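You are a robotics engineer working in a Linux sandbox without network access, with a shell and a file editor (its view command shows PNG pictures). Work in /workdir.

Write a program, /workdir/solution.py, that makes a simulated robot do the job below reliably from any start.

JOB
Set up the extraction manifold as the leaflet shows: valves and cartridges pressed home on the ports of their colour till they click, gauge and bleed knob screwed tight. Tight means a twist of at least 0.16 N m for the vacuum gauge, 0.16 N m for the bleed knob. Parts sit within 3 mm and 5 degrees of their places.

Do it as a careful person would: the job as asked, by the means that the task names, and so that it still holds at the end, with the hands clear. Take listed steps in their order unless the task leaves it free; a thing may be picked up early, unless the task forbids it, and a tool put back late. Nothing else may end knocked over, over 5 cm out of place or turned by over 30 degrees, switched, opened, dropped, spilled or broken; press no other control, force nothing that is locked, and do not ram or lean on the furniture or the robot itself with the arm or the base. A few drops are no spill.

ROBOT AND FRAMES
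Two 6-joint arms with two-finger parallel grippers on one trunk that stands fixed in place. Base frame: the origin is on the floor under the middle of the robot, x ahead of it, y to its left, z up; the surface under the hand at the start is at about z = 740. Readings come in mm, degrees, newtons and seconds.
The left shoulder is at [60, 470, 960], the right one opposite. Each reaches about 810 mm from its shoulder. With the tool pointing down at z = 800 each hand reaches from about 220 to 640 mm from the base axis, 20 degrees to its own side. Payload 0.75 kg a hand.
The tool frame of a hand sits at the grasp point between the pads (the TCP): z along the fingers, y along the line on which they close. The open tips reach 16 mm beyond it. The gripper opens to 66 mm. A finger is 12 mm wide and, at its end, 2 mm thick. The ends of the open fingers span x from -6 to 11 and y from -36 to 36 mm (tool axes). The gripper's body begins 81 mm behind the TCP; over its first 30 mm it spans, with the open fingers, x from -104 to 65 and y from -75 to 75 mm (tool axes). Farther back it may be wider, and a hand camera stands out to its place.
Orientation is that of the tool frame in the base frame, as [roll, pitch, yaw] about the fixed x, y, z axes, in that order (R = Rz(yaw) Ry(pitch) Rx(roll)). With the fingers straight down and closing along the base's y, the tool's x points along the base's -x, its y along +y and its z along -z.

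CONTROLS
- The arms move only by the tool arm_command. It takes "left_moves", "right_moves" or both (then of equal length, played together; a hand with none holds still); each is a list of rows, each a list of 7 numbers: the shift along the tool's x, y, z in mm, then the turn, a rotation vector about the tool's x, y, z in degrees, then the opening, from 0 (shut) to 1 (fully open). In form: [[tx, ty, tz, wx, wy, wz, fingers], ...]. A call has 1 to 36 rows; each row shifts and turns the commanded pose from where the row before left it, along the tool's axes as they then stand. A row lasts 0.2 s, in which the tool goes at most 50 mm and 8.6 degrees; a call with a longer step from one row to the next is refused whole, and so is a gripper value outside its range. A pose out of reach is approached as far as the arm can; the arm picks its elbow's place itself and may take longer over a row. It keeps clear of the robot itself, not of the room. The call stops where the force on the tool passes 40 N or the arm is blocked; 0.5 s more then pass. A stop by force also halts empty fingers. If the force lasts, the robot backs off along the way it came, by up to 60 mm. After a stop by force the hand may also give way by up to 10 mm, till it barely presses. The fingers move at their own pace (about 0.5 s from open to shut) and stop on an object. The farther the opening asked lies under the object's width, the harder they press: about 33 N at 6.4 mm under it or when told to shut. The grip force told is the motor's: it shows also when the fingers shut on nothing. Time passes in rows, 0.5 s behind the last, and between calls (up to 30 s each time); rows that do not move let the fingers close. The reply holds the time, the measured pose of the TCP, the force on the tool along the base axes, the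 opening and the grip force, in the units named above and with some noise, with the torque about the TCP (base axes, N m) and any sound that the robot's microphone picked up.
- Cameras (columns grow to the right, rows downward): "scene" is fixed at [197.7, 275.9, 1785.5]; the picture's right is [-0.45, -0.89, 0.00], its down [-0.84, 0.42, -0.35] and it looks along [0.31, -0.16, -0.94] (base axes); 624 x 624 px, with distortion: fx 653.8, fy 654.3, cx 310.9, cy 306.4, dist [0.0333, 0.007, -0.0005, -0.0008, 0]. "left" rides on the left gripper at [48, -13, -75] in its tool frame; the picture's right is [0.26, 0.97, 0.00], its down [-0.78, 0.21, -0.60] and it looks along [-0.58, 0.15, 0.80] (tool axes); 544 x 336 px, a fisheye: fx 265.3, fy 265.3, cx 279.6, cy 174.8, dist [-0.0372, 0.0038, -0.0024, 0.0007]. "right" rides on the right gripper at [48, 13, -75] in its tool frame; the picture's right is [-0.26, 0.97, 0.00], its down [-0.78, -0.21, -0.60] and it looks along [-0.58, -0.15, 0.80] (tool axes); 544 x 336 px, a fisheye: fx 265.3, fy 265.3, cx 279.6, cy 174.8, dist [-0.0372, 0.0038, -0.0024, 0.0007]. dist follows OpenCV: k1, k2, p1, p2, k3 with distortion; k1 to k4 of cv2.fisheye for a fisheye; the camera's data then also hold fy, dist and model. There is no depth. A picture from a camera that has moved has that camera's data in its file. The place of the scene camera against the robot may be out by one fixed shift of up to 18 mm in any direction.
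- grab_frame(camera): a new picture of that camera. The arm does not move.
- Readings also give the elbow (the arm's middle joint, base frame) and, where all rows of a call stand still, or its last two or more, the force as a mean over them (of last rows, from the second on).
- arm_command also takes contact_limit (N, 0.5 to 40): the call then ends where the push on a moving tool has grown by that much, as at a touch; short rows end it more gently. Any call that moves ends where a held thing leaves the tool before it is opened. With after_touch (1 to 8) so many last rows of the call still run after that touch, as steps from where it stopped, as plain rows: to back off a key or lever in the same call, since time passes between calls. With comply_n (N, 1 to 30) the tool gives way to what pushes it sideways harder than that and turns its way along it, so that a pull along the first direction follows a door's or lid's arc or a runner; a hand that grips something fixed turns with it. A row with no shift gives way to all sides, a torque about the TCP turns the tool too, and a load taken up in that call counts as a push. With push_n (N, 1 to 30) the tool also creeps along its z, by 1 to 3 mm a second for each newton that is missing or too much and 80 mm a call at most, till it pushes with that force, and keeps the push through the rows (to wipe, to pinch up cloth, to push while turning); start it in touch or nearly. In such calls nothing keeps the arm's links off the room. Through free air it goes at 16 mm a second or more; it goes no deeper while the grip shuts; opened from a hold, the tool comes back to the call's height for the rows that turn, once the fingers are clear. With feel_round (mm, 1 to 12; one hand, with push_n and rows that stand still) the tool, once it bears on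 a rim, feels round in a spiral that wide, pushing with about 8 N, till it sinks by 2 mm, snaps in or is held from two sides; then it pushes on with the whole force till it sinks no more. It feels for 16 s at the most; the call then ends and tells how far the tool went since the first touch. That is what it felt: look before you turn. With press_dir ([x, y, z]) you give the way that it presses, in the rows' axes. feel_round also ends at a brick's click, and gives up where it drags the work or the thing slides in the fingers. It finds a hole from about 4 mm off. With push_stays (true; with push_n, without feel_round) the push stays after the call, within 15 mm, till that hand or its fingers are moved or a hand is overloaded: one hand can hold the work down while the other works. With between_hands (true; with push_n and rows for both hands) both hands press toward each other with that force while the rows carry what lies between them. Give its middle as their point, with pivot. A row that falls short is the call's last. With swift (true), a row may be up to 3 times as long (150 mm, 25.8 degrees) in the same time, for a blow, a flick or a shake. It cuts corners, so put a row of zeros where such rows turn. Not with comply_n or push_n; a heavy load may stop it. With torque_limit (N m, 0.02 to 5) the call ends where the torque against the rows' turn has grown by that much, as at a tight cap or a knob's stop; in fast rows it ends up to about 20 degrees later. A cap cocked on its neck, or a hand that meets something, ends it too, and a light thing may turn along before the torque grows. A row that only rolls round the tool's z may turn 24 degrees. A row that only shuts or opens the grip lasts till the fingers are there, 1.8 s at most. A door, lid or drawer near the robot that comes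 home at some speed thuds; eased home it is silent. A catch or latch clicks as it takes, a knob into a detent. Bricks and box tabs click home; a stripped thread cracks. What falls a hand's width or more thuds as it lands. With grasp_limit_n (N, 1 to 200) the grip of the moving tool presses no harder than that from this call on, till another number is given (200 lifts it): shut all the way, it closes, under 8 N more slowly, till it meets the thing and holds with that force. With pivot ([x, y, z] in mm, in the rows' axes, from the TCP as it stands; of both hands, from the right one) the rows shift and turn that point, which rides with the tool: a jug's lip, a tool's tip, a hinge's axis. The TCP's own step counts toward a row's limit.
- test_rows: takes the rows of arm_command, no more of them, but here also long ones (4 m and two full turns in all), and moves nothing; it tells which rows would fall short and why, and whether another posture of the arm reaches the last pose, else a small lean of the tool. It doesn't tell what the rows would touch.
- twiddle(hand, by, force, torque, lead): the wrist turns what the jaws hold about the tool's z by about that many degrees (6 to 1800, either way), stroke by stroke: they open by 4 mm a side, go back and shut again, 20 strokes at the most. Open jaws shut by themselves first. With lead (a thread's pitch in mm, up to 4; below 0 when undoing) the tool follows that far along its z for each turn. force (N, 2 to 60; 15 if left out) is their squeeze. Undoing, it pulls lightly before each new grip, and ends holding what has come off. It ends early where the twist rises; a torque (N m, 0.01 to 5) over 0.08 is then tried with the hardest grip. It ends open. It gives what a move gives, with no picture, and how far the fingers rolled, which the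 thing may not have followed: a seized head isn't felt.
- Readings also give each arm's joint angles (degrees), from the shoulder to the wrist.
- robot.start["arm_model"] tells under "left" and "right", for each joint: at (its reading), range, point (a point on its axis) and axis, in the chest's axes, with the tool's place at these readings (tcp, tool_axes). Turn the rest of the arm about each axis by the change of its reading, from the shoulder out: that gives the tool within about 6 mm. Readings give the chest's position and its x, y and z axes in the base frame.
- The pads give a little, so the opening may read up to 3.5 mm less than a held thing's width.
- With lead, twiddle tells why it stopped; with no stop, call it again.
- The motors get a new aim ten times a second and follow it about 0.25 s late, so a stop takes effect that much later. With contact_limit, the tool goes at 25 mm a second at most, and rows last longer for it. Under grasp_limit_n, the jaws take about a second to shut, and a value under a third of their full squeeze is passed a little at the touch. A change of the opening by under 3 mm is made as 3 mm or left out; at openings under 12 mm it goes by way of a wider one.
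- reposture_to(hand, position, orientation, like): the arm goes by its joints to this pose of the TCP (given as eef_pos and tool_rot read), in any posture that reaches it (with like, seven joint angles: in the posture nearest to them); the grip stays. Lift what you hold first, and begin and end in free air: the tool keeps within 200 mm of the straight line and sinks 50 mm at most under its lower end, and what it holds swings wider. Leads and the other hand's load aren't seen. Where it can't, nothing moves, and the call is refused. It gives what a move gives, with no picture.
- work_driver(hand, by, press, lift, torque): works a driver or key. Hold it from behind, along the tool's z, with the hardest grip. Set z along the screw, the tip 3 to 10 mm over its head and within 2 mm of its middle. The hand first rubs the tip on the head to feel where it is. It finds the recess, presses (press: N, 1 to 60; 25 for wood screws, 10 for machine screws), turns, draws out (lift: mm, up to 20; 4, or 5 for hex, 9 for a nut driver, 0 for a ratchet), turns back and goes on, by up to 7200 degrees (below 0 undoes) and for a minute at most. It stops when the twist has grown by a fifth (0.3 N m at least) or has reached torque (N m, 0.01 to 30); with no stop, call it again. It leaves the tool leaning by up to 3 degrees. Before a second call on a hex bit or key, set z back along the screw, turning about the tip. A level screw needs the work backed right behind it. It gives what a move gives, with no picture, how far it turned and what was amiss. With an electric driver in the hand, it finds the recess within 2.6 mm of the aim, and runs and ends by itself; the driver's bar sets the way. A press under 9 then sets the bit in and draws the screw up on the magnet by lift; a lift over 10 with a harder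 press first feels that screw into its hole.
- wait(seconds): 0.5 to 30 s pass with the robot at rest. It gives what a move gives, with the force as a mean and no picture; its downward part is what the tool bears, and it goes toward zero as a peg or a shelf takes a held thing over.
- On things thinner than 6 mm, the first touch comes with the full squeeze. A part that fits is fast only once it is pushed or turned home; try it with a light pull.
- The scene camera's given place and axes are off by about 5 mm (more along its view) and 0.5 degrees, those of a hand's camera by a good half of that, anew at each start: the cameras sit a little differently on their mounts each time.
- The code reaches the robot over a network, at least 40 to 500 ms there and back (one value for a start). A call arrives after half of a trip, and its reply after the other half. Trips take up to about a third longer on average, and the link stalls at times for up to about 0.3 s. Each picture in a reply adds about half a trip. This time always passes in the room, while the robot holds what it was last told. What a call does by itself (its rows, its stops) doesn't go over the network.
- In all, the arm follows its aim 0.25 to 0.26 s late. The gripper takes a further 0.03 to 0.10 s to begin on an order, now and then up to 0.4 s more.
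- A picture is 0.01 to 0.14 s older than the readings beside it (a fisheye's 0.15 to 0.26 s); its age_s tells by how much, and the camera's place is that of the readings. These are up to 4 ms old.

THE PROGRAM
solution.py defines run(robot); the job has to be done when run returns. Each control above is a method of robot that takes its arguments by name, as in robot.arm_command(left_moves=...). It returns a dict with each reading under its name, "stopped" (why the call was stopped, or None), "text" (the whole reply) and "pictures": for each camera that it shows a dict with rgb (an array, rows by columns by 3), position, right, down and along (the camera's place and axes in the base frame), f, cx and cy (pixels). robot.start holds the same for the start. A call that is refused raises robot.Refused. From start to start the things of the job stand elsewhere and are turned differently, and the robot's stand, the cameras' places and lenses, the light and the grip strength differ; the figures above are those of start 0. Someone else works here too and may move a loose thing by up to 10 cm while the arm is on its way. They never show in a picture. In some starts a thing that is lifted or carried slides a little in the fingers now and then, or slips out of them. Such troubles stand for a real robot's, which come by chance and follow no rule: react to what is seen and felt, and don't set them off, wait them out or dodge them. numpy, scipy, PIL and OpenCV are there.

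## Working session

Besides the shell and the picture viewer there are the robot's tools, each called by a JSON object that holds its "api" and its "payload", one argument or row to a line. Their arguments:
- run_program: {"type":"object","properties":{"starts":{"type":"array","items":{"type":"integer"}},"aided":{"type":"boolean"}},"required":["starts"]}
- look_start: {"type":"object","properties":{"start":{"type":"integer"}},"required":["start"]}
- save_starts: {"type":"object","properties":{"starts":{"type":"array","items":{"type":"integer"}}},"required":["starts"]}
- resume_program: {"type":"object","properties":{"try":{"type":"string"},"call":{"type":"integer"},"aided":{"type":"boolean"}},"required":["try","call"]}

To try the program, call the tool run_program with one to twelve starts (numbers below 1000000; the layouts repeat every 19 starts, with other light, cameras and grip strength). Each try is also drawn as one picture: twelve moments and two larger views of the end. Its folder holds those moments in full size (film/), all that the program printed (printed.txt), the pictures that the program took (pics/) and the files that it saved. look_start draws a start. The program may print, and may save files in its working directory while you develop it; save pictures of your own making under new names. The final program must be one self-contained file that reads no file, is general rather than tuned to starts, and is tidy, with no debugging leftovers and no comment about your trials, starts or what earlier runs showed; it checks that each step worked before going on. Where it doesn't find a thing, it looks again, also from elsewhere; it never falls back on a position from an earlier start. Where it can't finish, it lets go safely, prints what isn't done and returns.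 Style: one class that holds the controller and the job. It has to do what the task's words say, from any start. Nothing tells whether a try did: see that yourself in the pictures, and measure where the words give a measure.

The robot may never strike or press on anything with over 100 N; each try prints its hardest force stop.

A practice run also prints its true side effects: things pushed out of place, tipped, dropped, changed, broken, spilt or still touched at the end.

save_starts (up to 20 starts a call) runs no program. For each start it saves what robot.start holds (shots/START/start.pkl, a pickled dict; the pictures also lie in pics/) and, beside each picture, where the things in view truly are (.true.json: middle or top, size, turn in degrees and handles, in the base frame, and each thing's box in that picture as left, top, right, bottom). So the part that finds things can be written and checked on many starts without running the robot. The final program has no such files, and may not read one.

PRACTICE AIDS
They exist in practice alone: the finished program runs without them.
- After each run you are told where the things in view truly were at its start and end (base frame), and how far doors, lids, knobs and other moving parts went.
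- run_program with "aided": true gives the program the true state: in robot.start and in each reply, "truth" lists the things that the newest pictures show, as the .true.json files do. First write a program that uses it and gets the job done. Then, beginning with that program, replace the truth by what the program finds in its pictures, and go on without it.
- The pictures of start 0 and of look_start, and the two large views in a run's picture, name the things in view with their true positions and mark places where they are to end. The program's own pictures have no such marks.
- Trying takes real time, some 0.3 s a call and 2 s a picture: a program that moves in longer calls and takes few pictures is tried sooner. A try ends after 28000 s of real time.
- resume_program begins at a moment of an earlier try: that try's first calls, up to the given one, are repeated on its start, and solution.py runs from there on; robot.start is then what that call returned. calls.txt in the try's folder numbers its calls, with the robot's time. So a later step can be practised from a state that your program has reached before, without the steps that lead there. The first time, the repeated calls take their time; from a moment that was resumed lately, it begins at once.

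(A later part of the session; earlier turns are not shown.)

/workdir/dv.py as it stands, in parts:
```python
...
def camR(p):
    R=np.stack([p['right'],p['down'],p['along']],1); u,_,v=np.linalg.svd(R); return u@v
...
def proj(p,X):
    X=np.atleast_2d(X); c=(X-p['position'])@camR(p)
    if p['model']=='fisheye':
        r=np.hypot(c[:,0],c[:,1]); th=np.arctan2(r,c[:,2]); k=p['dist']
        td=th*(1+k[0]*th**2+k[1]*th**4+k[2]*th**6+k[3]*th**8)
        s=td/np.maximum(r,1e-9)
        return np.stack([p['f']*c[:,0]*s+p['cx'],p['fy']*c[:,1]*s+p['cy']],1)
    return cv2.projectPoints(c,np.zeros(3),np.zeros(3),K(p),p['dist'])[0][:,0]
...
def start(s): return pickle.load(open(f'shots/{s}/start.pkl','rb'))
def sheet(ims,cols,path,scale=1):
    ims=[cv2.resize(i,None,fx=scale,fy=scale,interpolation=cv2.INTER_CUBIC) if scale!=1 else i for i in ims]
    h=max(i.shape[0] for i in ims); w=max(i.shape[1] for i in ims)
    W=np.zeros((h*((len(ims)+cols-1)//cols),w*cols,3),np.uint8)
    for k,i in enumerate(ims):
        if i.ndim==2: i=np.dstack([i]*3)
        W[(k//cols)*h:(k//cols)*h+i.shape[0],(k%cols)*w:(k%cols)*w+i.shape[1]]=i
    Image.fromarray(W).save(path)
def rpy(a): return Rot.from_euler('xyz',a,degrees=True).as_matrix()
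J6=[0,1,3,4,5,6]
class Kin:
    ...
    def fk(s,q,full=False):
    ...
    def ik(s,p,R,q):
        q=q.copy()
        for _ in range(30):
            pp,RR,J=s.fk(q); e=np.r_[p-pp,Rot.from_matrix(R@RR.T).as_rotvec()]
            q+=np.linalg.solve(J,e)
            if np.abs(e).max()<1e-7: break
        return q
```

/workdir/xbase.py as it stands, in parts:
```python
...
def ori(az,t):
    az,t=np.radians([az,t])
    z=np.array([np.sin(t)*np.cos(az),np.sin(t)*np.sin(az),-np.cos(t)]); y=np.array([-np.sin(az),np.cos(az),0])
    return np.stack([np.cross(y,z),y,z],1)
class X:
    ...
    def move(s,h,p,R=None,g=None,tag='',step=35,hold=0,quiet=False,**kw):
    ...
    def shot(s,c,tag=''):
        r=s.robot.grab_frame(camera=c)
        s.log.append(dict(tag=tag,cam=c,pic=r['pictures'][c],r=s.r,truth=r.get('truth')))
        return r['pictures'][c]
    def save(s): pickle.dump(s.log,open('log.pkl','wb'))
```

View /workdir/v/a.png

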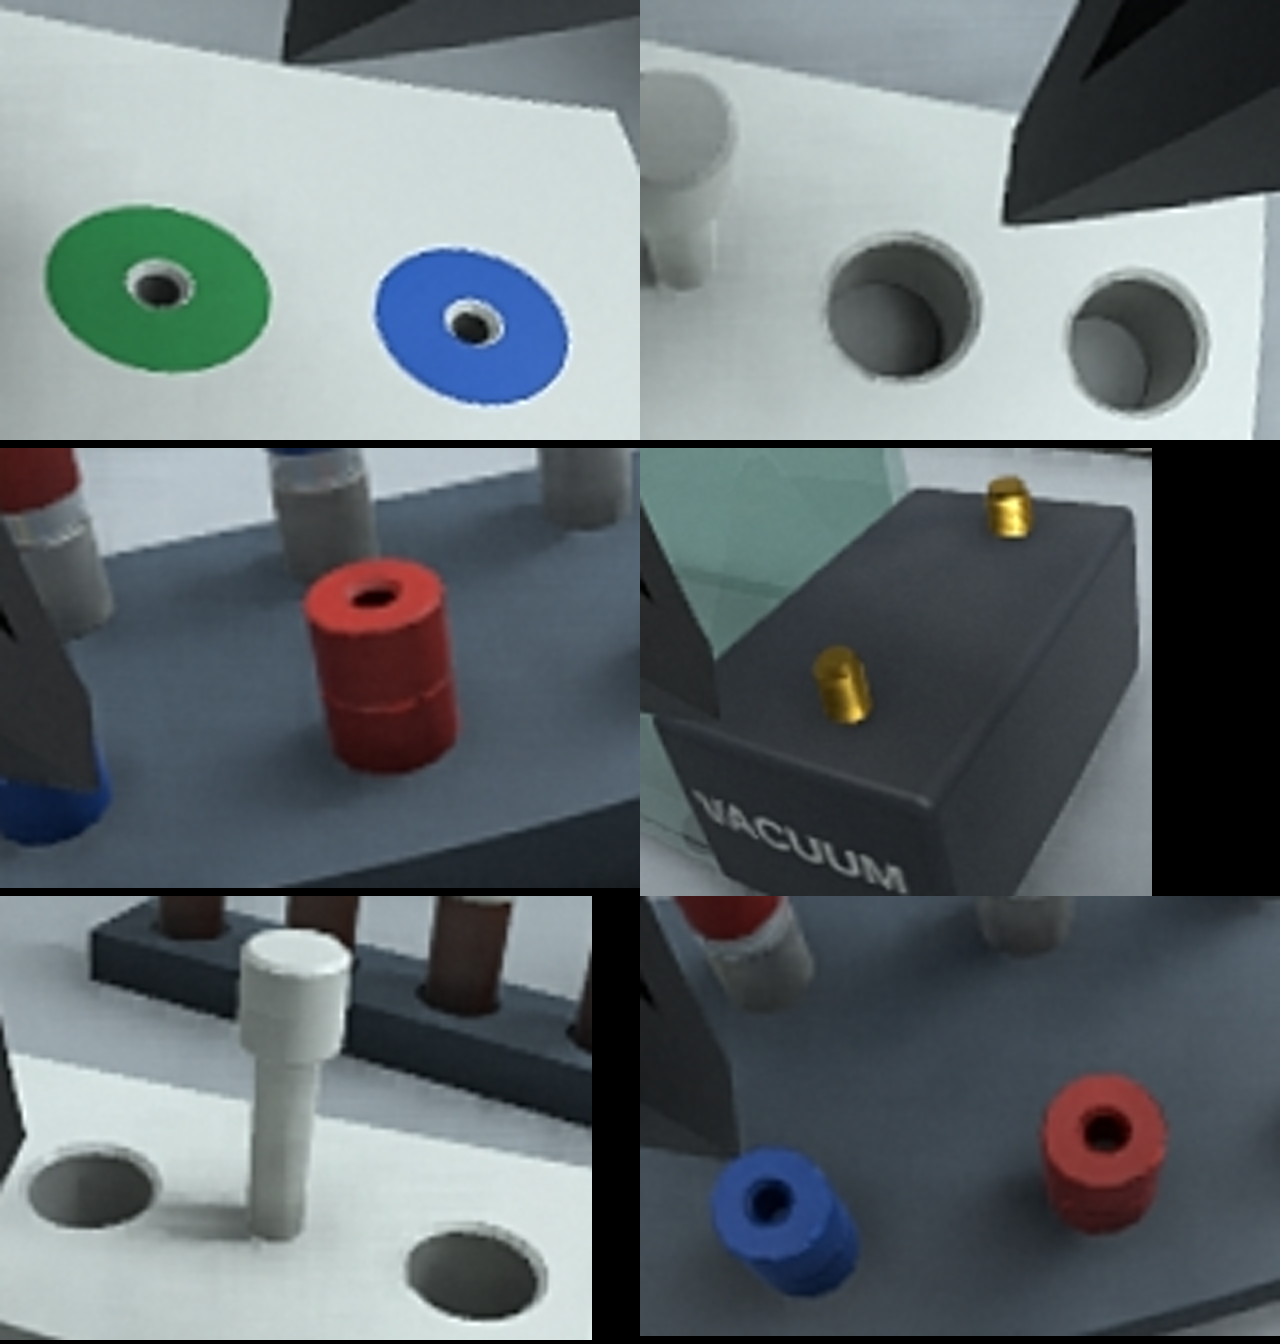

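```bash
cd /workdir; cat > p_geom.py <<'EOF'
import cv2
import numpy as np
from scipy.spatial.transform import Rotation

UP = np.array([0.0, 0.0, 1.0])


# ---------------------------------------------------------------- poses (4 x 4, mm)

def unit(v):
    v = np.asarray(v, float)
    return v / np.maximum(np.linalg.norm(v, axis=-1, keepdims=True), 1e-12)


def frame(place=(0, 0, 0), axes=np.eye(3)):
    pose = np.eye(4)
    pose[:3, :3], pose[:3, 3] = axes, place
    return pose


def turn(vector):
    return cv2.Rodrigues(np.asarray(vector, float))[0]


def turn_of(axes):
    return Rotation.from_matrix(axes[:3, :3]).as_rotvec()


def upright(place, yaw=0.0):
    return frame(place, turn(UP * np.radians(yaw)))


def yaw_of(pose):
    return float(np.degrees(np.arctan2(pose[1, 0], pose[0, 0])))


def wrap(angle, period=360.0):
    return (angle + period / 2) % period - period / 2


def inverse(pose):
    return frame(-pose[:3, :3].T @ pose[:3, 3], pose[:3, :3].T)


def carry(pose, points):
    return np.asarray(points, float) @ pose[:3, :3].T + pose[:3, 3]


def shifted(pose, by):
    return frame(by) @ pose


def twisted(pose, twist, about):
    """The pose shifted by twist[:3] and turned by twist[3:] round a point."""
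    axes = turn(twist[3:])
    return frame(about + twist[:3] - axes @ about, axes) @ pose


def gap_between(a, b):
    """The twist that takes pose a to pose b, round a's origin."""
    return np.r_[b[:3, 3] - a[:3, 3], turn_of(b[:3, :3] @ a[:3, :3].T)]


def blend(a, b, share):
    return twisted(a, gap_between(a, b) * share, a[:3, 3])


def tool_pose(place, heading, lean):
    """A tool with a level closing line that leans from straight down toward a heading."""
    heading, lean = np.radians([heading, lean])
    z = np.array([np.sin(lean) * np.cos(heading), np.sin(lean) * np.sin(heading), -np.cos(lean)])
    y = np.array([-np.sin(heading), np.cos(heading), 0.0])
    return frame(place, np.stack([np.cross(y, z), y, z], 1))


def square_up(axes):
    u, _, v = np.linalg.svd(np.asarray(axes, float))
    return u @ v
EOF
cat > p_cam.py <<'EOF'


# ---------------------------------------------------------------- pictures

def make_view(picture):
    """A picture made ready for measuring: lens, given pose and colours with the cast taken out."""
    rgb = picture["rgb"].astype(np.float32)
    light = rgb.mean(2)
    plain = (light > np.percentile(light, 60)) & (np.ptp(rgb, axis=2) < 0.35 * light) & (light < 250)
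    grey = np.median(rgb[plain], 0) if plain.sum() > 500 else rgb.mean((0, 1)) + 1
    axes = square_up(np.stack([picture["right"], picture["down"], picture["along"]], 1))
    return {"image": rgb / grey.astype(np.float32), "rgb": picture["rgb"],
            "pose": frame(picture["position"], axes), "fisheye": picture.get("model") == "fisheye",
            "f": np.array([picture["f"], picture.get("fy", picture["f"])]),
            "centre": np.array([picture["cx"], picture["cy"]]),
            "dist": np.array(picture.get("dist", np.zeros(5)), float),
            "free": np.ones(light.shape, bool)}


def project(view, points):
    """Pixels of points given in the camera's frame."""
    xy, z, k = points[..., :2], points[..., 2:], view["dist"]
    if view["fisheye"]:
        r = np.maximum(np.linalg.norm(xy, axis=-1, keepdims=True), 1e-9)
        a = np.arctan2(r, z)
        a2 = np.minimum(a * a, 2.5)
        flat = xy / r * a * (1 + a2 * (k[0] + a2 * (k[1] + a2 * (k[2] + a2 * k[3]))))
    else:
        p = xy / np.maximum(z, 1e-3)
        x, y = p[..., 0], p[..., 1]
        r2 = np.minimum(x * x + y * y, 3.0)
        flat = p * (1 + r2 * (k[0] + r2 * (k[1] + r2 * k[4])))[..., None] + np.stack(
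            [2 * k[2] * x * y + k[3] * (r2 + 2 * x * x), k[2] * (r2 + 2 * y * y) + 2 * k[3] * x * y], -1)
    return flat * view["f"] + view["centre"]


def sight(view, pixels):
    """Unit rays, in the camera's frame, through pixels."""
    flat = (np.asarray(pixels, float) - view["centre"]) / view["f"]
    guess = flat.copy()
    for _ in range(8):
        if view["fisheye"]:
            a = np.maximum(np.linalg.norm(guess, axis=-1, keepdims=True), 1e-9)
            rays = np.concatenate([guess / a * np.sin(a), np.cos(a)], -1)
        else:
            rays = unit(np.concatenate([guess, np.ones_like(guess[..., :1])], -1))
        guess += flat - (project(view, rays) - view["centre"]) / view["f"]
    return rays


def sample(image, pixels):
    shape = pixels.shape[:-1]
    flat = pixels.reshape(-1, 2).astype(np.float32)
    grid = np.zeros((-(-max(len(flat), 1) // 1024) * 1024, 2), np.float32)
    grid[:len(flat)] = flat
    values = cv2.remap(image, grid.reshape(-1, 1024, 2), None, cv2.INTER_LINEAR, borderMode=cv2.BORDER_REPLICATE)
    return values.reshape(len(grid), -1)[:len(flat)].reshape(shape + image.shape[2:])


def is_free(view, pixels):
    rows, columns = view["free"].shape
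    u, v = np.rint(pixels[..., 0]).astype(int), np.rint(pixels[..., 1]).astype(int)
    inside = (u > 1) & (u < columns - 2) & (v > 1) & (v < rows - 2)
    return inside & view["free"][np.clip(v, 0, rows - 1), np.clip(u, 0, columns - 1)]
EOF
cat > t_ortho.py <<'EOF'
from dv import *
L=pickle.load(open('runs/003_start0/log.pkl','rb'))
S=[l for l in L if 'pic' in l]
from scipy.optimize import least_squares
def pnp(p,uv,X):
    def f(a):
        q=dict(p); R=Rot.from_rotvec(a[3:]).as_matrix()@camR(p); q.update(position=p['position']+a[:3],right=R[:,0],down=R[:,1],along=R[:,2]); return q
    r=least_squares(lambda a:(proj(f(a),X)-uv).ravel(),np.zeros(6),x_scale=[1,1,1,.01,.01,.01])
    print('shift',r.x[:3],'rot',np.degrees(r.x[3:]),'res',np.abs(r.fun).max()); return f(r.x)
def box(c,yaw,a,b,z):
    R=Rot.from_euler('z',yaw,degrees=True).as_matrix()
    return np.array([[a,-b,0],[-a,-b,0],[-a,b,0],[a,b,0]])@R.T+[c[0],c[1],z]
def show(p,c,yaw,z,path):
    R=Rot.from_euler('z',yaw,degrees=True).as_matrix()
    u,v=np.meshgrid(np.arange(-120,120,.2),np.arange(60,-60,-.2))
    X=np.c_[u.ravel(),v.ravel(),np.zeros(u.size)]@R.T+[c[0],c[1],z]
    uv=proj(p,X).reshape(*u.shape,2).astype(np.float32)
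    o=cv2.remap(p['rgb'],uv[...,0],uv[...,1],cv2.INTER_CUBIC)
    for k in range(0,1200,50): cv2.line(o,(k,295),(k,305),(255,0,255),1)
    for k in range(0,600,50): cv2.line(o,(595,k),(605,k),(255,0,255),1)
    return o
p=pnp(S[7]['pic'],np.array([[257,47],[595,162],[520,245],[246,160]])/1.5,box((739,365),-97,111,51,754)[[0,1,2,3]])
a=show(p,(739,365),-97,754,'')
p=pnp(S[1]['pic'],np.array([[277,10],[588,160],[521,252],[233,131]])/1.5,box((391,325),-103,98,38,762))
b=show(p,(391,325),-103,762,'')
sheet([a,b],1,'v/a.png')
EOF
python3 t_ortho.py
```

```text
shift [-2.18  3.26 -0.64] rot [-0.32 -1.11 -1.23] res 1.7535256051372983
shift [ 2.17 -2.57 -4.22] rot [ 0.97  0.11 -1.17] res 0.5981554076601396
```

View /workdir/v/a.png

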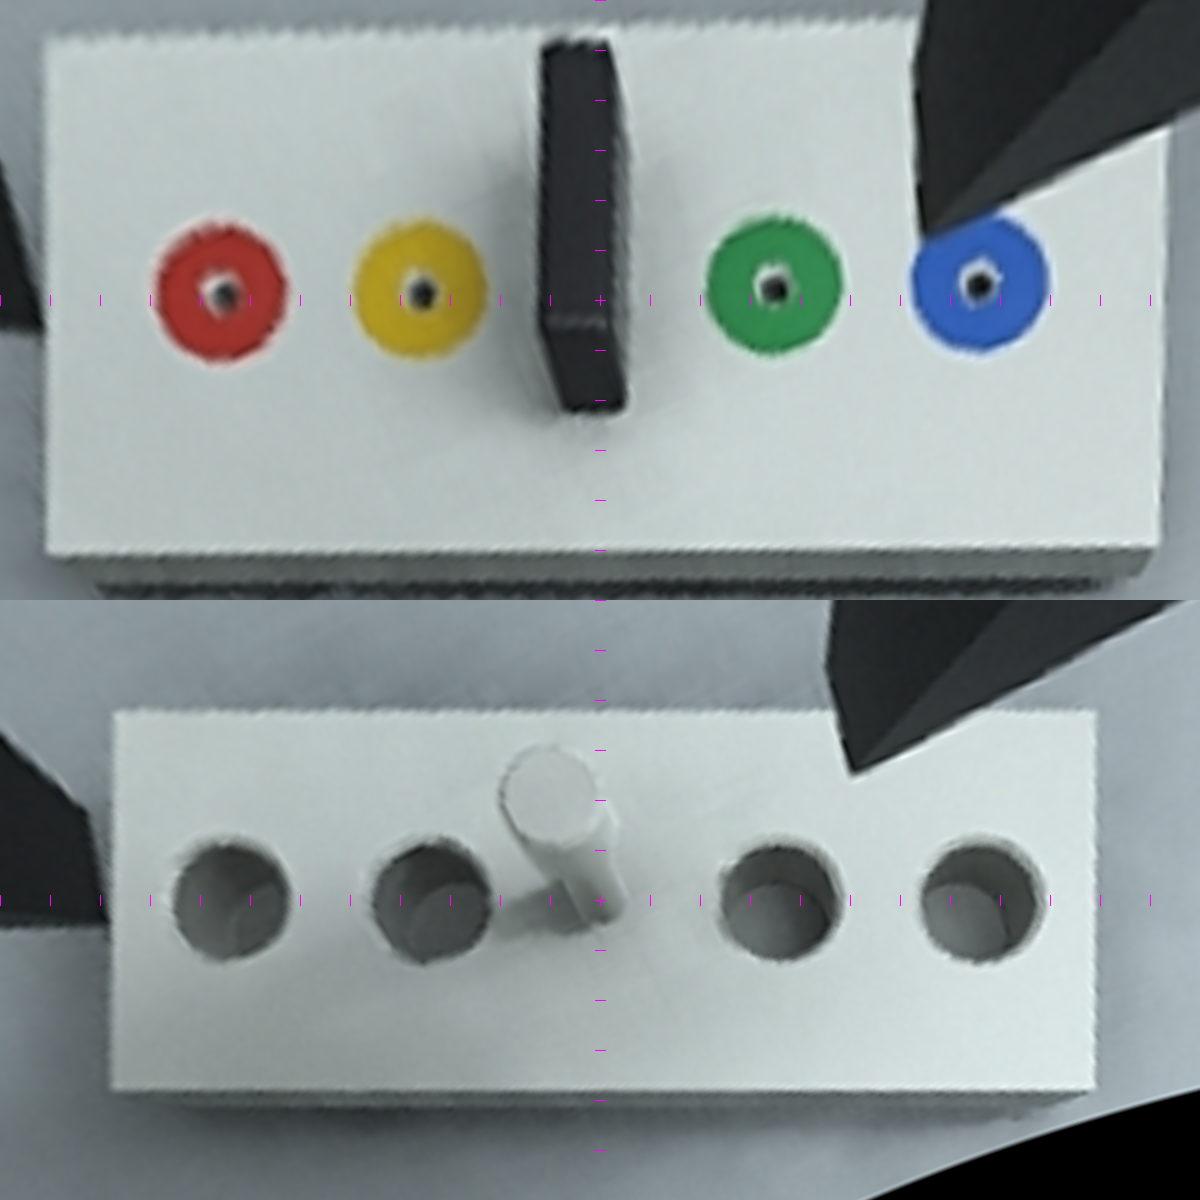

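```bash
cd /workdir; cat xbase.py > solution.py; sed -n '/^J6=/,$p' dv.py >> solution.py; cat >> solution.py <<'EOF'
def run(robot):
    x=X(robot)
    print(robot.test_rows(left_moves=[[0,0,0,0,0,0,1]]))
    print(robot.test_rows(left_moves=[[0,0,0,0,0,0,1],[-600,0,0,0,0,0,1]])['text'])
    x.move('left',[300,330,1000],ori(0,0)); x.move('right',[300,-400,1000],ori(0,0))
    for g in (1,0.8,0.6,0.45,0.3,0.15,0):
        x.move('left',[300,330,1000],g=g,hold=3,quiet=True); x.shot('left','g')
        x.move('right',[300,-400,1000],g=g,hold=3,quiet=True); x.shot('right','g')
    x.move('left',[330,110,1020],ori(-70,50),g=1)
    for az,t,g in ((0,0,1),(45,0,1),(90,0,1),(90,0,0.3),(135,0,0.3),(180,0,0.3),(90,0,0.3),(0,0,0.3),(-45,0,0.3),(-90,0,0.3)):
        x.move('right',[380,-60,990],ori(az,t),g=g,hold=2,tag='pose'); x.shot('left','other'); x.shot('scene','other')
    x.move('right',[300,-400,1000],ori(0,0),g=1)
    x.move('left',[350,250,1000],ori(-30,20))
    k=Kin(robot.start['arm_model']['left'])
    for p,R in (([545,65,950],ori(-40,30)),([400,300,900],ori(-20,20))):
        r=x.move('left',p,R)
        q0=k.ik(np.array(p,float),R,np.radians(r['left_joint angles'])[J6])
        for j in range(6):
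            for d in (1,2,3,1.5,0,-1,-2,-3,-1.5,0):
                q=q0.copy(); q[j]+=np.radians(d*(1 if j in(1,2) else .6))
                pp,RR,_=k.fk(q); r=x.move('left',pp,RR,quiet=True,tag='db')
                qm=k.ik(np.array(r['left_eef_pos']),rpy(r['left_tool_rot']),q)
                print(j,'cmd',np.degrees(q-q0)[j].round(2),'q',np.degrees(qm-q0),r['left_contact_force'])
    x.save()
EOF
```

```text
(no output)
```

{"api": "run_program", "payload": {
  "starts": [1],
  "aided": true
}}

```text
start 1: the program ran to its end; ended at 190 s after 187 calls; force stops 0; side effects: none; picture: runs/004_start1/film.png
truly, at the start (base frame, mm): vial rack middle [465.0, 325.0, 781.0], turned -85.0 degrees; amber vial middle [579.0, 420.0, 782.0], turned -78.0 degrees; amber vial middle [589.0, 375.0, 782.0], turned -78.0 degrees; amber vial middle [599.0, 330.0, 782.0], turned -78.0 degrees; amber vial middle [609.0, 285.0, 782.0], turned -78.0 degrees; manifold lid middle [705.0, 329.0, 760.0], turned -88.0 degrees; flow valve middle [428.0, -243.0, 764.0], turned -103.0 degrees; flow valve middle [449.0, -153.0, 764.0], turned -103.0 degrees; flow valve middle [418.0, -288.0, 764.0], turned -103.0 degrees; flow valve middle [438.0, -198.0, 764.0], turned -103.0 degrees; extraction cartridge middle [487.0, -209.0, 786.0], turned -103.0 degrees; extraction cartridge middle [466.0, -299.0, 786.0], turned -103.0 degrees; extraction cartridge middle [497.0, -164.0, 786.0], turned -103.0 degrees; extraction cartridge middle [477.0, -254.0, 786.0], turned -103.0 degrees; vacuum gauge middle [642.0, -139.0, 757.0], turned -61.0 degrees; bleed knob middle [658.0, -334.0, 750.0], turned -119.0 degrees
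truly, at the end (base frame, mm): vial rack middle [465.0, 325.0, 781.0], turned -85.0 degrees; amber vial middle [579.0, 420.0, 782.0], turned -78.0 degrees; amber vial middle [589.0, 375.0, 782.0], turned -78.0 degrees; amber vial middle [599.0, 330.0, 782.0], turned -78.0 degrees; amber vial middle [609.0, 285.0, 782.0], turned -78.0 degrees; manifold lid middle [705.0, 329.0, 760.0], turned -88.0 degrees; flow valve middle [428.0, -243.0, 764.0], turned -103.0 degrees; flow valve middle [449.0, -153.0, 764.0], turned -103.0 degrees; flow valve middle [418.0, -288.0, 764.0], turned -103.0 degrees; flow valve middle [438.0, -198.0, 764.0], turned -103.0 degrees; extraction cartridge middle [487.0, -209.0, 786.0], turned -103.0 degrees; extraction cartridge middle [466.0, -299.0, 786.0], turned -103.0 degrees; extraction cartridge middle [497.0, -164.0, 786.0], turned -103.0 degrees; extraction cartridge middle [477.0, -254.0, 786.0], turned -103.0 degrees; vacuum gauge middle [642.0, -139.0, 757.0], turned -61.0 degrees; bleed knob middle [658.0, -334.0, 750.0], turned -119.0 degrees
 1.5 q [ 0.07 -0.56  2.1   0.56  0.   -0.13] [-4.6, 3.3, 0.3]
2 cmd 0.0 q [ 0.09 -0.54  0.67  0.62 -0.   -0.32] [-4.6, 2.7, 1.2]
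2 cmd -1.0 q [ 0.08 -0.49 -0.39  0.47 -0.08 -0.17] [-5.3, 4.7, -0.2]
2 cmd -2.0 q [ 0.09 -0.52 -1.32  0.4  -0.12 -0.15] [-4.6, 4.1, 0.8]
2 cmd -3.0 q [-0.16 -0.48 -2.51  1.24 -0.07 -0.94] [-6.0, 3.6, -0.7]
2 cmd -1.5 q [-0.2  -0.47 -1.62  1.22 -0.16 -1.1 ] [1.0, -1.4, 3.3]
2 cmd 0.0 q [-0.01 -0.44 -0.41  0.72 -0.24 -0.55] [1.9, 0.2, 1.9]
3 cmd 0.6 q [-0.01 -0.44 -0.31  1.13 -0.09 -0.59] [-1.2, 0.2, 0.9]
3 cmd 1.2 q [-0.01 -0.43 -0.21  1.63 -0.06 -0.62] [0.2, -0.3, 2.8]
3 cmd 1.8 q [-0.   -0.45 -0.2   2.42 -0.05 -0.6 ] [-1.7, 1.3, 2.3]
3 cmd 0.9 q [ 0.03 -0.42 -0.17  1.92 -0.16 -0.25] [1.6, -1.6, 2.5]
3 cmd 0.0 q [-0.03 -0.42 -0.14  0.83  0.06 -0.25] [-2.8, 1.4, 0.3]
3 cmd -0.6 q [ 0.01 -0.41 -0.15  0.59  0.1  -0.5 ] [-1.6, -0.4, 1.2]
3 cmd -1.2 q [-0.05 -0.38 -0.19 -0.22  0.09 -0.74] [-0.7, 0.3, 2.5]
3 cmd -1.8 q [-0.04 -0.38 -0.16 -0.76  0.01 -0.56] [-2.0, 1.0, 1.0]
3 cmd -0.9 q [-0.02 -0.38 -0.16 -0.31  0.08 -0.26] [1.6, -1.8, 2.4]
3 cmd 0.0 q [ 0.   -0.36 -0.13  0.29  0.16 -0.26] [-2.0, 0.7, 0.2]
4 cmd 0.6 q [ 0.02 -0.32 -0.19  0.42  0.26 -0.26] [3.0, -0.5, 2.3]
4 cmd 1.2 q [ 0.01 -0.34 -0.17  0.49  0.97 -0.32] [-0.4, 0.6, 0.5]
4 cmd 1.8 q [ 0.02 -0.32 -0.17  0.48  1.46 -0.29] [-0.1, 0.1, 0.3]
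4 cmd 0.9 q [ 0.06 -0.33 -0.1   0.59  1.29 -0.34] [-3.0, -0.2, 2.6]
4 cmd 0.0 q [ 0.01 -0.38 -0.07  0.49 -0.11 -0.32] [2.6, -1.0, 2.6]
4 cmd -0.6 q [-0.04 -0.39 -0.06  0.77 -0.25 -0.5 ] [-1.9, 1.4, 2.3]
4 cmd -1.2 q [-0.1  -0.32 -0.06  1.09 -0.85 -0.73] [-2.2, -0.5, 2.8]
4 cmd -1.8 q [-0.06 -0.32 -0.12  0.7  -1.37 -0.38] [-0.5, 1.1, 1.4]
4 cmd -0.9 q [-0.08 -0.29 -0.11  0.77 -1.22 -0.46] [-0.3, -0.2, 0.6]
4 cmd 0.0 q [-0.07 -0.29 -0.06  0.82 -0.56 -0.47] [1.4, -1.2, 0.4]
5 cmd 0.6 q [-0.08 -0.3  -0.02  0.79 -0.29  0.01] [-0.6, 0.5, 0.8]
5 cmd 1.2 q [-0.03 -0.28 -0.04  0.61 -0.17  0.76] [-1.5, 2.6, -0.8]
5 cmd 1.8 q [-0.08 -0.27 -0.06  0.72 -0.08  1.1 ] [-2.1, 1.7, -0.4]
5 cmd 0.9 q [ 0.04 -0.25 -0.08  0.32 -0.02  1.26] [-0.5, 0.6, -0.1]
5 cmd 0.0 q [ 0.04 -0.24 -0.07  0.4  -0.04  0.54] [-0.8, 1.1, 0.5]
5 cmd -0.6 q [ 0.06 -0.26 -0.06  0.35 -0.03 -0.15] [-0.9, 1.2, -0.1]
5 cmd -1.2 q [-0.01 -0.25 -0.11  0.55  0.1  -1.13] [-3.4, 2.0, -1.0]
5 cmd -1.8 q [ 0.01 -0.23 -0.14  0.47  0.01 -1.79] [1.5, -1.2, 1.1]
5 cmd -0.9 q [ 0.03 -0.25 -0.12  0.42 -0.07 -1.18] [0.2, 0.3, 2.6]
5 cmd 0.0 q [ 0.03 -0.22 -0.12  0.79 -0.15 -0.72] [-1.3, -0.1, 0.9]
```

```bash
cd /workdir; head -c 1500 runs/004_start1/printed.txt; echo; grep -E '^[0-5] cmd' runs/004_start1/printed.txt | head -30;  grep -E '^[0-5] cmd' runs/004_start1/printed.txt | sed -n 41,50p; grep -E '^[0-5] cmd' runs/004_start1/printed.txt | sed -n 61,82p; python3 -c "
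from dv import *
L=pickle.load(open('runs/004_start1/log.pkl','rb'))
S=[l for l in L if 'pic' in l and l['tag']=='other']
sheet([l['pic']['rgb'][::-1,::-1] for l in S if l['cam']=='left'][:9],3,'v/a.png',1)
ims=[]
for l in S:
    if l['cam']=='scene':
        u,v=proj(l['pic'],np.array([380,-60,1060.]))[0].astype(int)
        ims.append(l['pic']['rgb'][v-90:v+90,u-90:u+90])
sheet(ims[:8],4,'v/b.png',2)
"
```

```text
{'stopped': None, 'text': 'every row is in reach', 'every row is in reach': '', 'truth': [{'name': 'vial rack', 'centre': [465.0, 325.0, 781.0], 'size': [196.0, 76.0, 82.0], 'yaw': -85.0, 'tilt': 0, 'foot_top_z': [740.0, 822.0]}, {'name': 'amber vial', 'centre': [579.0, 420.0, 782.0], 'size': [22.0, 22.0, 72.0], 'yaw': -78.0, 'tilt': 0, 'foot_top_z': [746.0, 818.0]}, {'name': 'amber vial', 'centre': [589.0, 375.0, 782.0], 'size': [22.0, 22.0, 72.0], 'yaw': -78.0, 'tilt': 0, 'foot_top_z': [746.0, 818.0]}, {'name': 'amber vial', 'centre': [599.0, 330.0, 782.0], 'size': [22.0, 22.0, 72.0], 'yaw': -78.0, 'tilt': 0, 'foot_top_z': [746.0, 818.0]}, {'name': 'amber vial', 'centre': [609.0, 285.0, 782.0], 'size': [22.0, 22.0, 72.0], 'yaw': -78.0, 'tilt': 0, 'foot_top_z': [746.0, 818.0]}, {'name': 'manifold lid', 'centre': [705.0, 329.0, 760.0], 'size': [222.0, 102.0, 40.0], 'yaw': -88.0, 'tilt': 0, 'foot_top_z': [740.0, 780.0]}, {'name': 'flow valve', 'centre': [428.0, -243.0, 764.0], 'size': [17.0, 17.0, 31.0], 'yaw': -103.0, 'tilt': 0, 'foot_top_z': [749.0, 780.0]}, {'name': 'flow valve', 'centre': [449.0, -153.0, 764.0], 'size': [17.0, 17.0, 31.0], 'yaw': -103.0, 'tilt': 0, 'foot_top_z': [749.0, 780.0]}, {'name': 'flow valve', 'centre': [418.0, -288.0, 764.0], 'size': [17.0, 17.0, 31.0], 'yaw': -103.0, 'tilt': 0, 'foot_top_z': [749.0, 780.0]}, {'name': 'flow valve',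 'centre': [438.0, -198.0, 764.0], 'size': [17.0, 17.0, 31.0], 'yaw': -103.0, 'tilt': 0, 'foot_top_z': [749.0, 780.0]}
0 cmd 0.6 q [ 0.29 -0.28 -0.17 -0.06  0.36 -0.06] [-6.4, 5.3, -0.4]
0 cmd 1.2 q [ 0.94 -0.31 -0.1   0.23  0.32 -0.1 ] [-8.8, 8.2, -1.9]
0 cmd 1.8 q [ 1.71 -0.28 -0.16 -0.01  0.34  0.19] [-7.4, 6.0, -0.8]
0 cmd 0.9 q [ 1.1  -0.19 -0.37  0.    0.56 -0.  ] [-8.0, 6.6, -0.9]
0 cmd 0.0 q [ 0.22 -0.18 -0.39  0.05  0.57 -0.09] [-4.4, 3.2, 0.3]
0 cmd -0.6 q [-0.41 -0.15 -0.42 -0.06  0.57  0.12] [-5.6, 3.2, -0.2]
0 cmd -1.2 q [-1.23 -0.14 -0.48  0.45  0.62 -0.2 ] [-8.0, 6.9, -1.0]
0 cmd -1.8 q [-1.69 -0.21 -0.36  0.18  0.57 -0.  ] [-6.8, 4.8, -0.6]
0 cmd -0.9 q [-0.97 -0.1  -0.49  0.04  0.59  0.26] [-4.6, 4.7, 0.8]
0 cmd 0.0 q [-0.18 -0.05 -0.57  0.05  0.71  0.25] [3.3, -2.4, 2.3]
1 cmd 1.0 q [-0.19  0.4  -0.05  0.18  0.06 -0.19] [1.3, -0.7, 2.4]
1 cmd 2.0 q [-0.07  1.52  0.08  0.1   0.1  -0.04] [-8.1, 7.1, -0.6]
1 cmd 3.0 q [-0.09  2.53 -0.01  0.11  0.18 -0.05] [-5.4, 3.9, 0.7]
1 cmd 1.5 q [-0.    2.53 -0.14 -0.06  0.31  0.12] [1.4, 0.2, -0.2]
1 cmd 0.0 q [-0.04  2.15 -0.24  0.01  0.39 -0.05] [7.2, -5.7, -1.8]
1 cmd -1.0 q [-0.01  1.   -0.06  0.    0.27 -0.01] [8.7, -7.0, -1.8]
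1 cmd -2.0 q [-0.05 -0.07 -0.23  0.4   0.2  -0.11] [11.7, -11.1, -0.1]
1 cmd -3.0 q [-0.08 -0.97 -0.07  0.42  0.23 -0.14] [6.7, -6.2, -0.8]
1 cmd -1.5 q [-0.09 -0.97 -0.13  0.43  0.3  -0.16] [0.7, -0.8, -0.7]
1 cmd 0.0 q [-0.11 -0.75  0.03  0.44  0.02 -0.18] [0.7, -1.6, 3.8]
2 cmd 1.0 q [-0.09 -0.37  0.34  0.37  0.13 -0.04] [0.1, -1.0, 2.9]
2 cmd 2.0 q [-0.11 -0.27  1.34  0.38  0.34 -0.06] [1.2, -2.1, 3.9]
2 cmd 3.0 q [-0.11 -0.06  2.07  0.38  0.49 -0.06] [-3.2, 4.1, 0.6]
2 cmd 1.5 q [-0.12 -0.04  1.08  0.38  0.56 -0.07] [-11.1, 9.1, -1.5]
2 cmd 0.0 q [-0.1   0.04 -0.44  0.37  0.49 -0.04] [-9.2, 8.7, -2.3]
2 cmd -1.0 q [-0.12  0.07 -1.42  0.44  0.65 -0.19] [-5.7, 4.8, 0.1]
2 cmd -2.0 q [-0.13  0.06 -1.93  0.45  0.57 -0.2 ] [-7.8, 7.4, -0.9]
2 cmd -3.0 q [-0.13  0.07 -3.4   0.45  0.53 -0.2 ] [-11.5, 9.4, -3.2]
2 cmd -1.5 q [-0.13  0.11 -2.17  0.46  0.37 -0.21] [4.5, -3.3, 2.9]
2 cmd 0.0 q [-0.12  0.16 -1.09  0.44  0.44 -0.19] [2.3, -2.5, 3.2]
4 cmd 0.6 q [-0.05  0.18 -0.55  0.22  0.67  0.09] [-0.9, 1.6, 0.4]
4 cmd 1.2 q [-0.09  0.21 -0.55  0.36  1.14 -0.02] [2.0, -1.6, 1.3]
4 cmd 1.8 q [-0.09  0.26 -0.65  0.36  2.   -0.02] [0.6, -0.9, 0.6]
4 cmd 0.9 q [-0.08  0.2  -0.49  0.36  1.49 -0.01] [1.6, -1.1, 2.0]
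4 cmd 0.0 q [-0.04  0.23 -0.45  0.21  0.32  0.1 ] [4.4, -4.3, 3.0]
4 cmd -0.6 q [-0.09  0.22 -0.17  0.24 -0.55  0.04] [4.8, -3.8, 3.6]
4 cmd -1.2 q [-0.09  0.23 -0.16  0.24 -0.77  0.03] [-3.8, 2.1, 0.9]
4 cmd -1.8 q [-0.06  0.2  -0.38  0.23 -1.03  0.07] [-4.8, 4.2, -0.2]
4 cmd -0.9 q [-0.06  0.27 -0.5   0.22 -0.67  0.07] [-1.3, 0.2, -0.3]
4 cmd 0.0 q [-0.12  0.23 -0.34  0.26 -0.18  0.  ] [-0.8, 0.4, -0.3]
0 cmd 0.6 q [ 0.52  1.01  0.03  0.52 -0.19 -0.07] [5.8, -2.6, -2.4]
0 cmd 1.2 q [ 1.26  0.95  0.09  0.18 -0.25  0.42] [5.0, -2.8, -3.0]
0 cmd 1.8 q [ 1.53  0.97  0.05  0.96 -0.23 -0.61] [3.9, -1.7, -4.0]
0 cmd 0.9 q [ 1.    0.98 -0.    0.87 -0.17 -0.66] [4.9, -2.8, -2.9]
0 cmd 0.0 q [ 0.09  0.91  0.1   0.67 -0.27 -0.52] [5.9, -2.4, -3.2]
0 cmd -0.6 q [-0.45  0.88  0.11  0.7  -0.26 -0.57] [5.3, -2.8, -2.2]
0 cmd -1.2 q [-1.14  0.87  0.1   0.52 -0.22 -0.41] [6.3, -3.7, -3.0]
0 cmd -1.8 q [-2.06  0.89  0.07  1.47 -0.21 -1.31] [3.2, -2.5, -3.2]
0 cmd -0.9 q [-1.29  0.8   0.19  1.23 -0.32 -0.75] [3.9, -0.6, -2.6]
0 cmd 0.0 q [-0.27  0.8   0.08  1.04  0.11 -0.68] [3.4, -2.2, -3.5]
1 cmd 1.0 q [-0.01  0.77  0.15  0.51 -0.18 -0.1 ] [-1.8, 1.5, -0.6]
1 cmd 2.0 q [-0.01  1.29  0.1   0.46 -0.13 -0.04] [-1.9, 1.2, 2.3]
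1 cmd 3.0 q [-0.03  2.27  0.08  0.38 -0.07  0.05] [-4.6, 3.0, 1.8]
1 cmd 1.5 q [ 0.03  2.33  0.07  0.9   0.12 -0.21] [2.4, -1.4, -4.8]
1 cmd 0.0 q [ 0.01  1.12 -0.01  0.63  0.23 -0.07] [2.8, -0.9, -4.5]
1 cmd -1.0 q [-0.    0.36 -0.02  0.61  0.19 -0.1 ] [2.3, -1.0, -4.6]
1 cmd -2.0 q [-0.11 -0.91 -0.05  1.02  0.24 -0.5 ] [3.8, -2.6, -2.5]
1 cmd -3.0 q [-0.06 -1.66 -0.06  0.9   0.2  -0.31] [0.9, -0.9, -6.1]
1 cmd -1.5 q [-0.07 -1.86 -0.05  0.55  0.13 -0.14] [-1.8, 1.4, 0.3]
1 cmd 0.0 q [-0.08 -0.68 -0.04  0.47  0.06 -0.02] [-3.2, 1.9, 1.9]
2 cmd 1.0 q [ 0.01 -0.58  0.41  0.4   0.13  0.14] [0.8, 0.8, 2.1]
2 cmd 2.0 q [-0.08 -0.54  1.74  1.16 -0.12 -0.96] [0.4, -1.5, 2.5]
```

View /workdir/v/a.png

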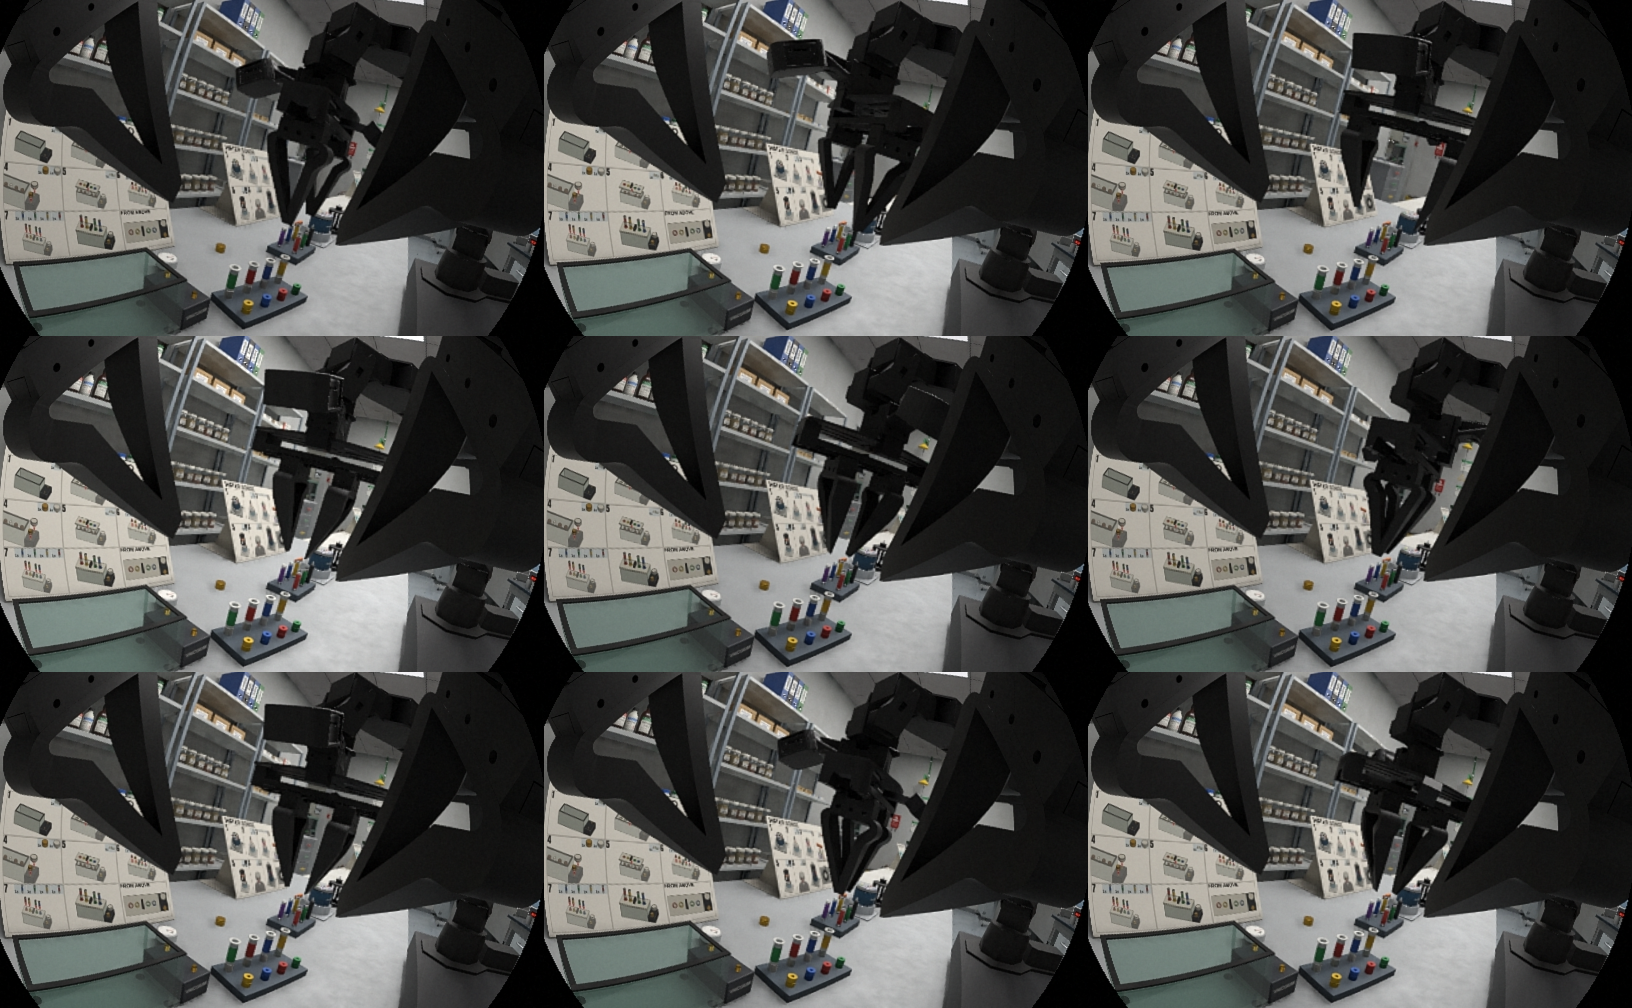

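```bash
cd /workdir; cat > t1.py <<'EOF'
from dv import *
L=pickle.load(open('runs/004_start1/log.pkl','rb'))
S=[l for l in L if 'pic' in l and l['tag']=='other' and l['cam']=='left']
def pl(l,ax,off=0):
    r=l['r']; R=rpy(r['right_tool_rot']); p=np.array(r['right_eef_pos'])
    u,v=np.meshgrid(np.arange(-130,130,.4),np.arange(-230,40,.4))
    X=np.zeros((u.size,3)); X[:,ax]=u.ravel(); X[:,2]=v.ravel(); X[:,1-ax]=off
    print('eye in tool',R.T@(l['pic']['position']-p))
    uv=proj(l['pic'],X@R.T+p).reshape(*u.shape,2).astype(np.float32)
    o=cv2.remap((255*(l['pic']['rgb']/255.)**.5).astype(np.uint8),uv[...,0],uv[...,1],cv2.INTER_CUBIC)
    for k in range(-120,130,20):
        cv2.line(o,(int((k+130)/.4),0),(int((k+130)/.4),675),(255,0,0) if k==0 else (0,200,200),1) if k%40==0 else None
    for k in range(-200,40,40): cv2.line(o,(0,int((k+230)/.4)),(650,int((k+230)/.4)),(255,0,0) if k==0 else (0,200,200),1)
    return o
sheet([pl(S[7],0),pl(S[5],0),pl(S[3],1),pl(S[9],1)],2,'v/a.png')
EOF
python3 t1.py
```

```text
eye in tool [ 90.63 248.97 -39.45]
eye in tool [ -91.93 -249.66  -39.42]
eye in tool [-250.16   91.86  -39.98]
eye in tool [248.76 -90.09 -39.68]
```

View /workdir/v/a.png

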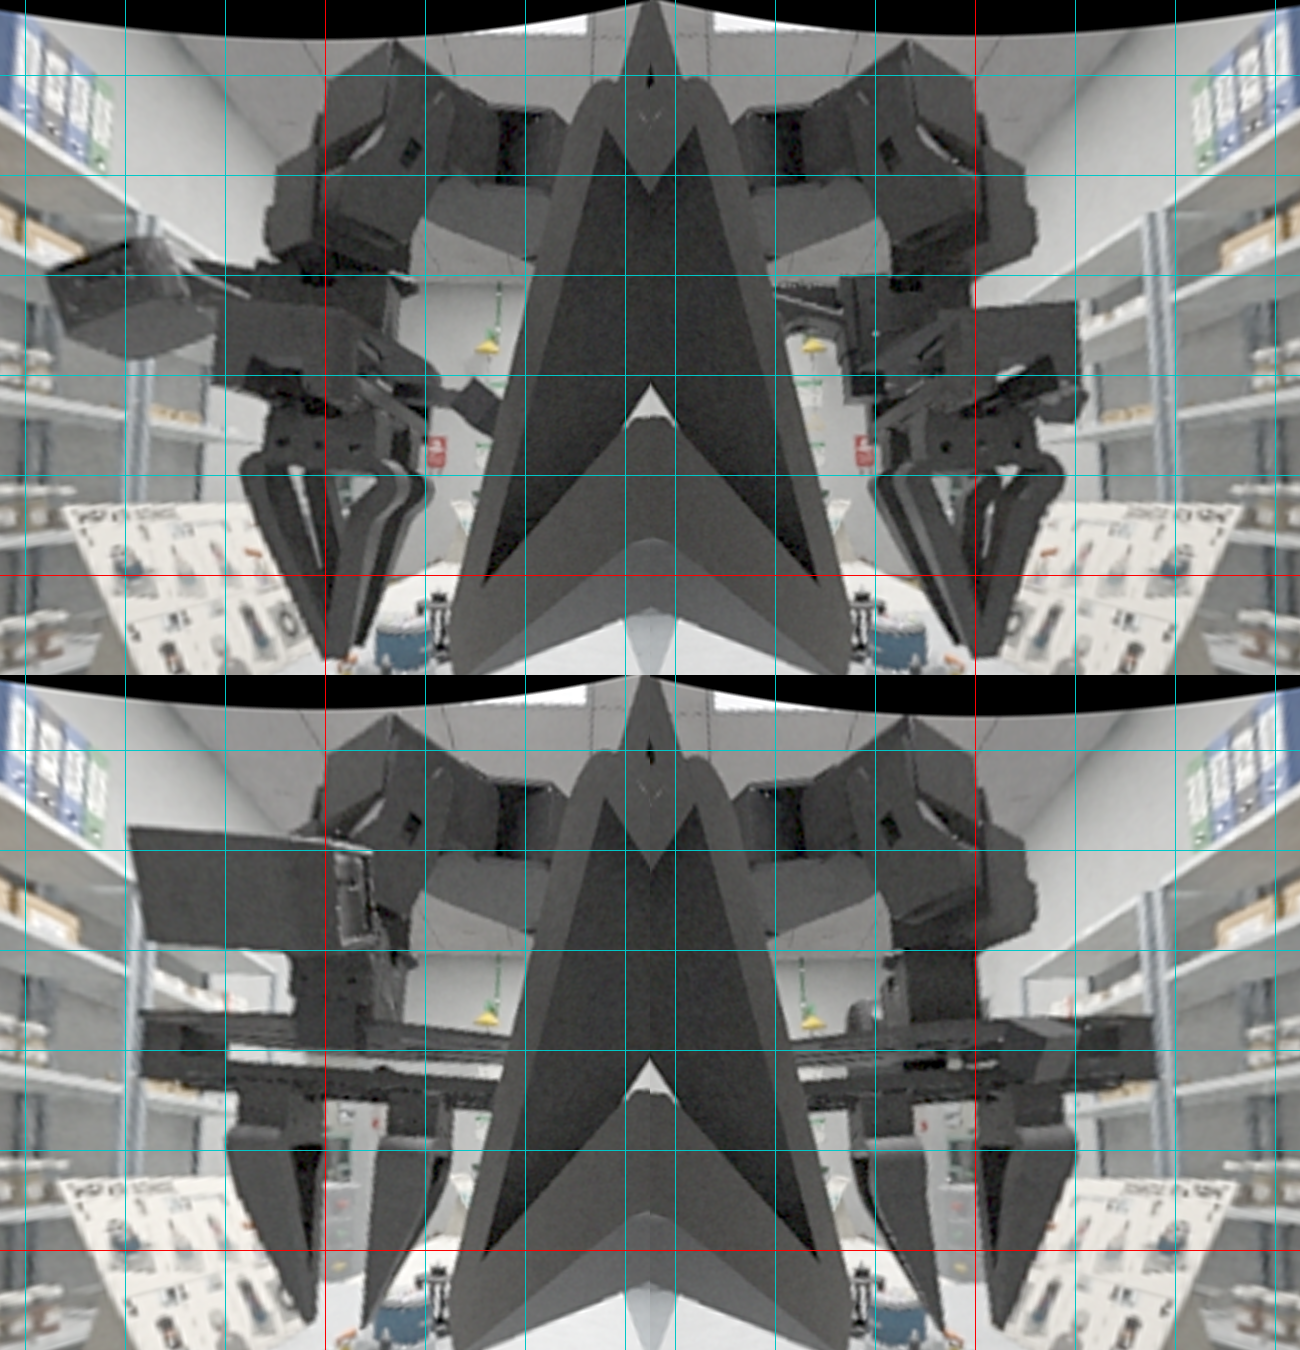

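```bash
cd /workdir; cat > t1.py <<'EOF'
from dv import *
L=pickle.load(open('runs/004_start1/log.pkl','rb'))
S=[l for l in L if 'pic' in l and l['tag']=='g' and l['cam']=='right']
print([l['r']['right_finger_gap'] for l in S])
def b(i):
    o=cv2.resize((255*(S[i]['pic']['rgb'][80:]/255.)**.5).astype(np.uint8),None,fx=2.5,fy=2.5,interpolation=cv2.INTER_CUBIC)
    return o
sheet([b(0),b(3)],1,'v/a.png')
EOF
python3 t1.py
```

```text
[66.0, 53.0, 40.1, 30.0, 19.9, 10.1, 0.0]
```

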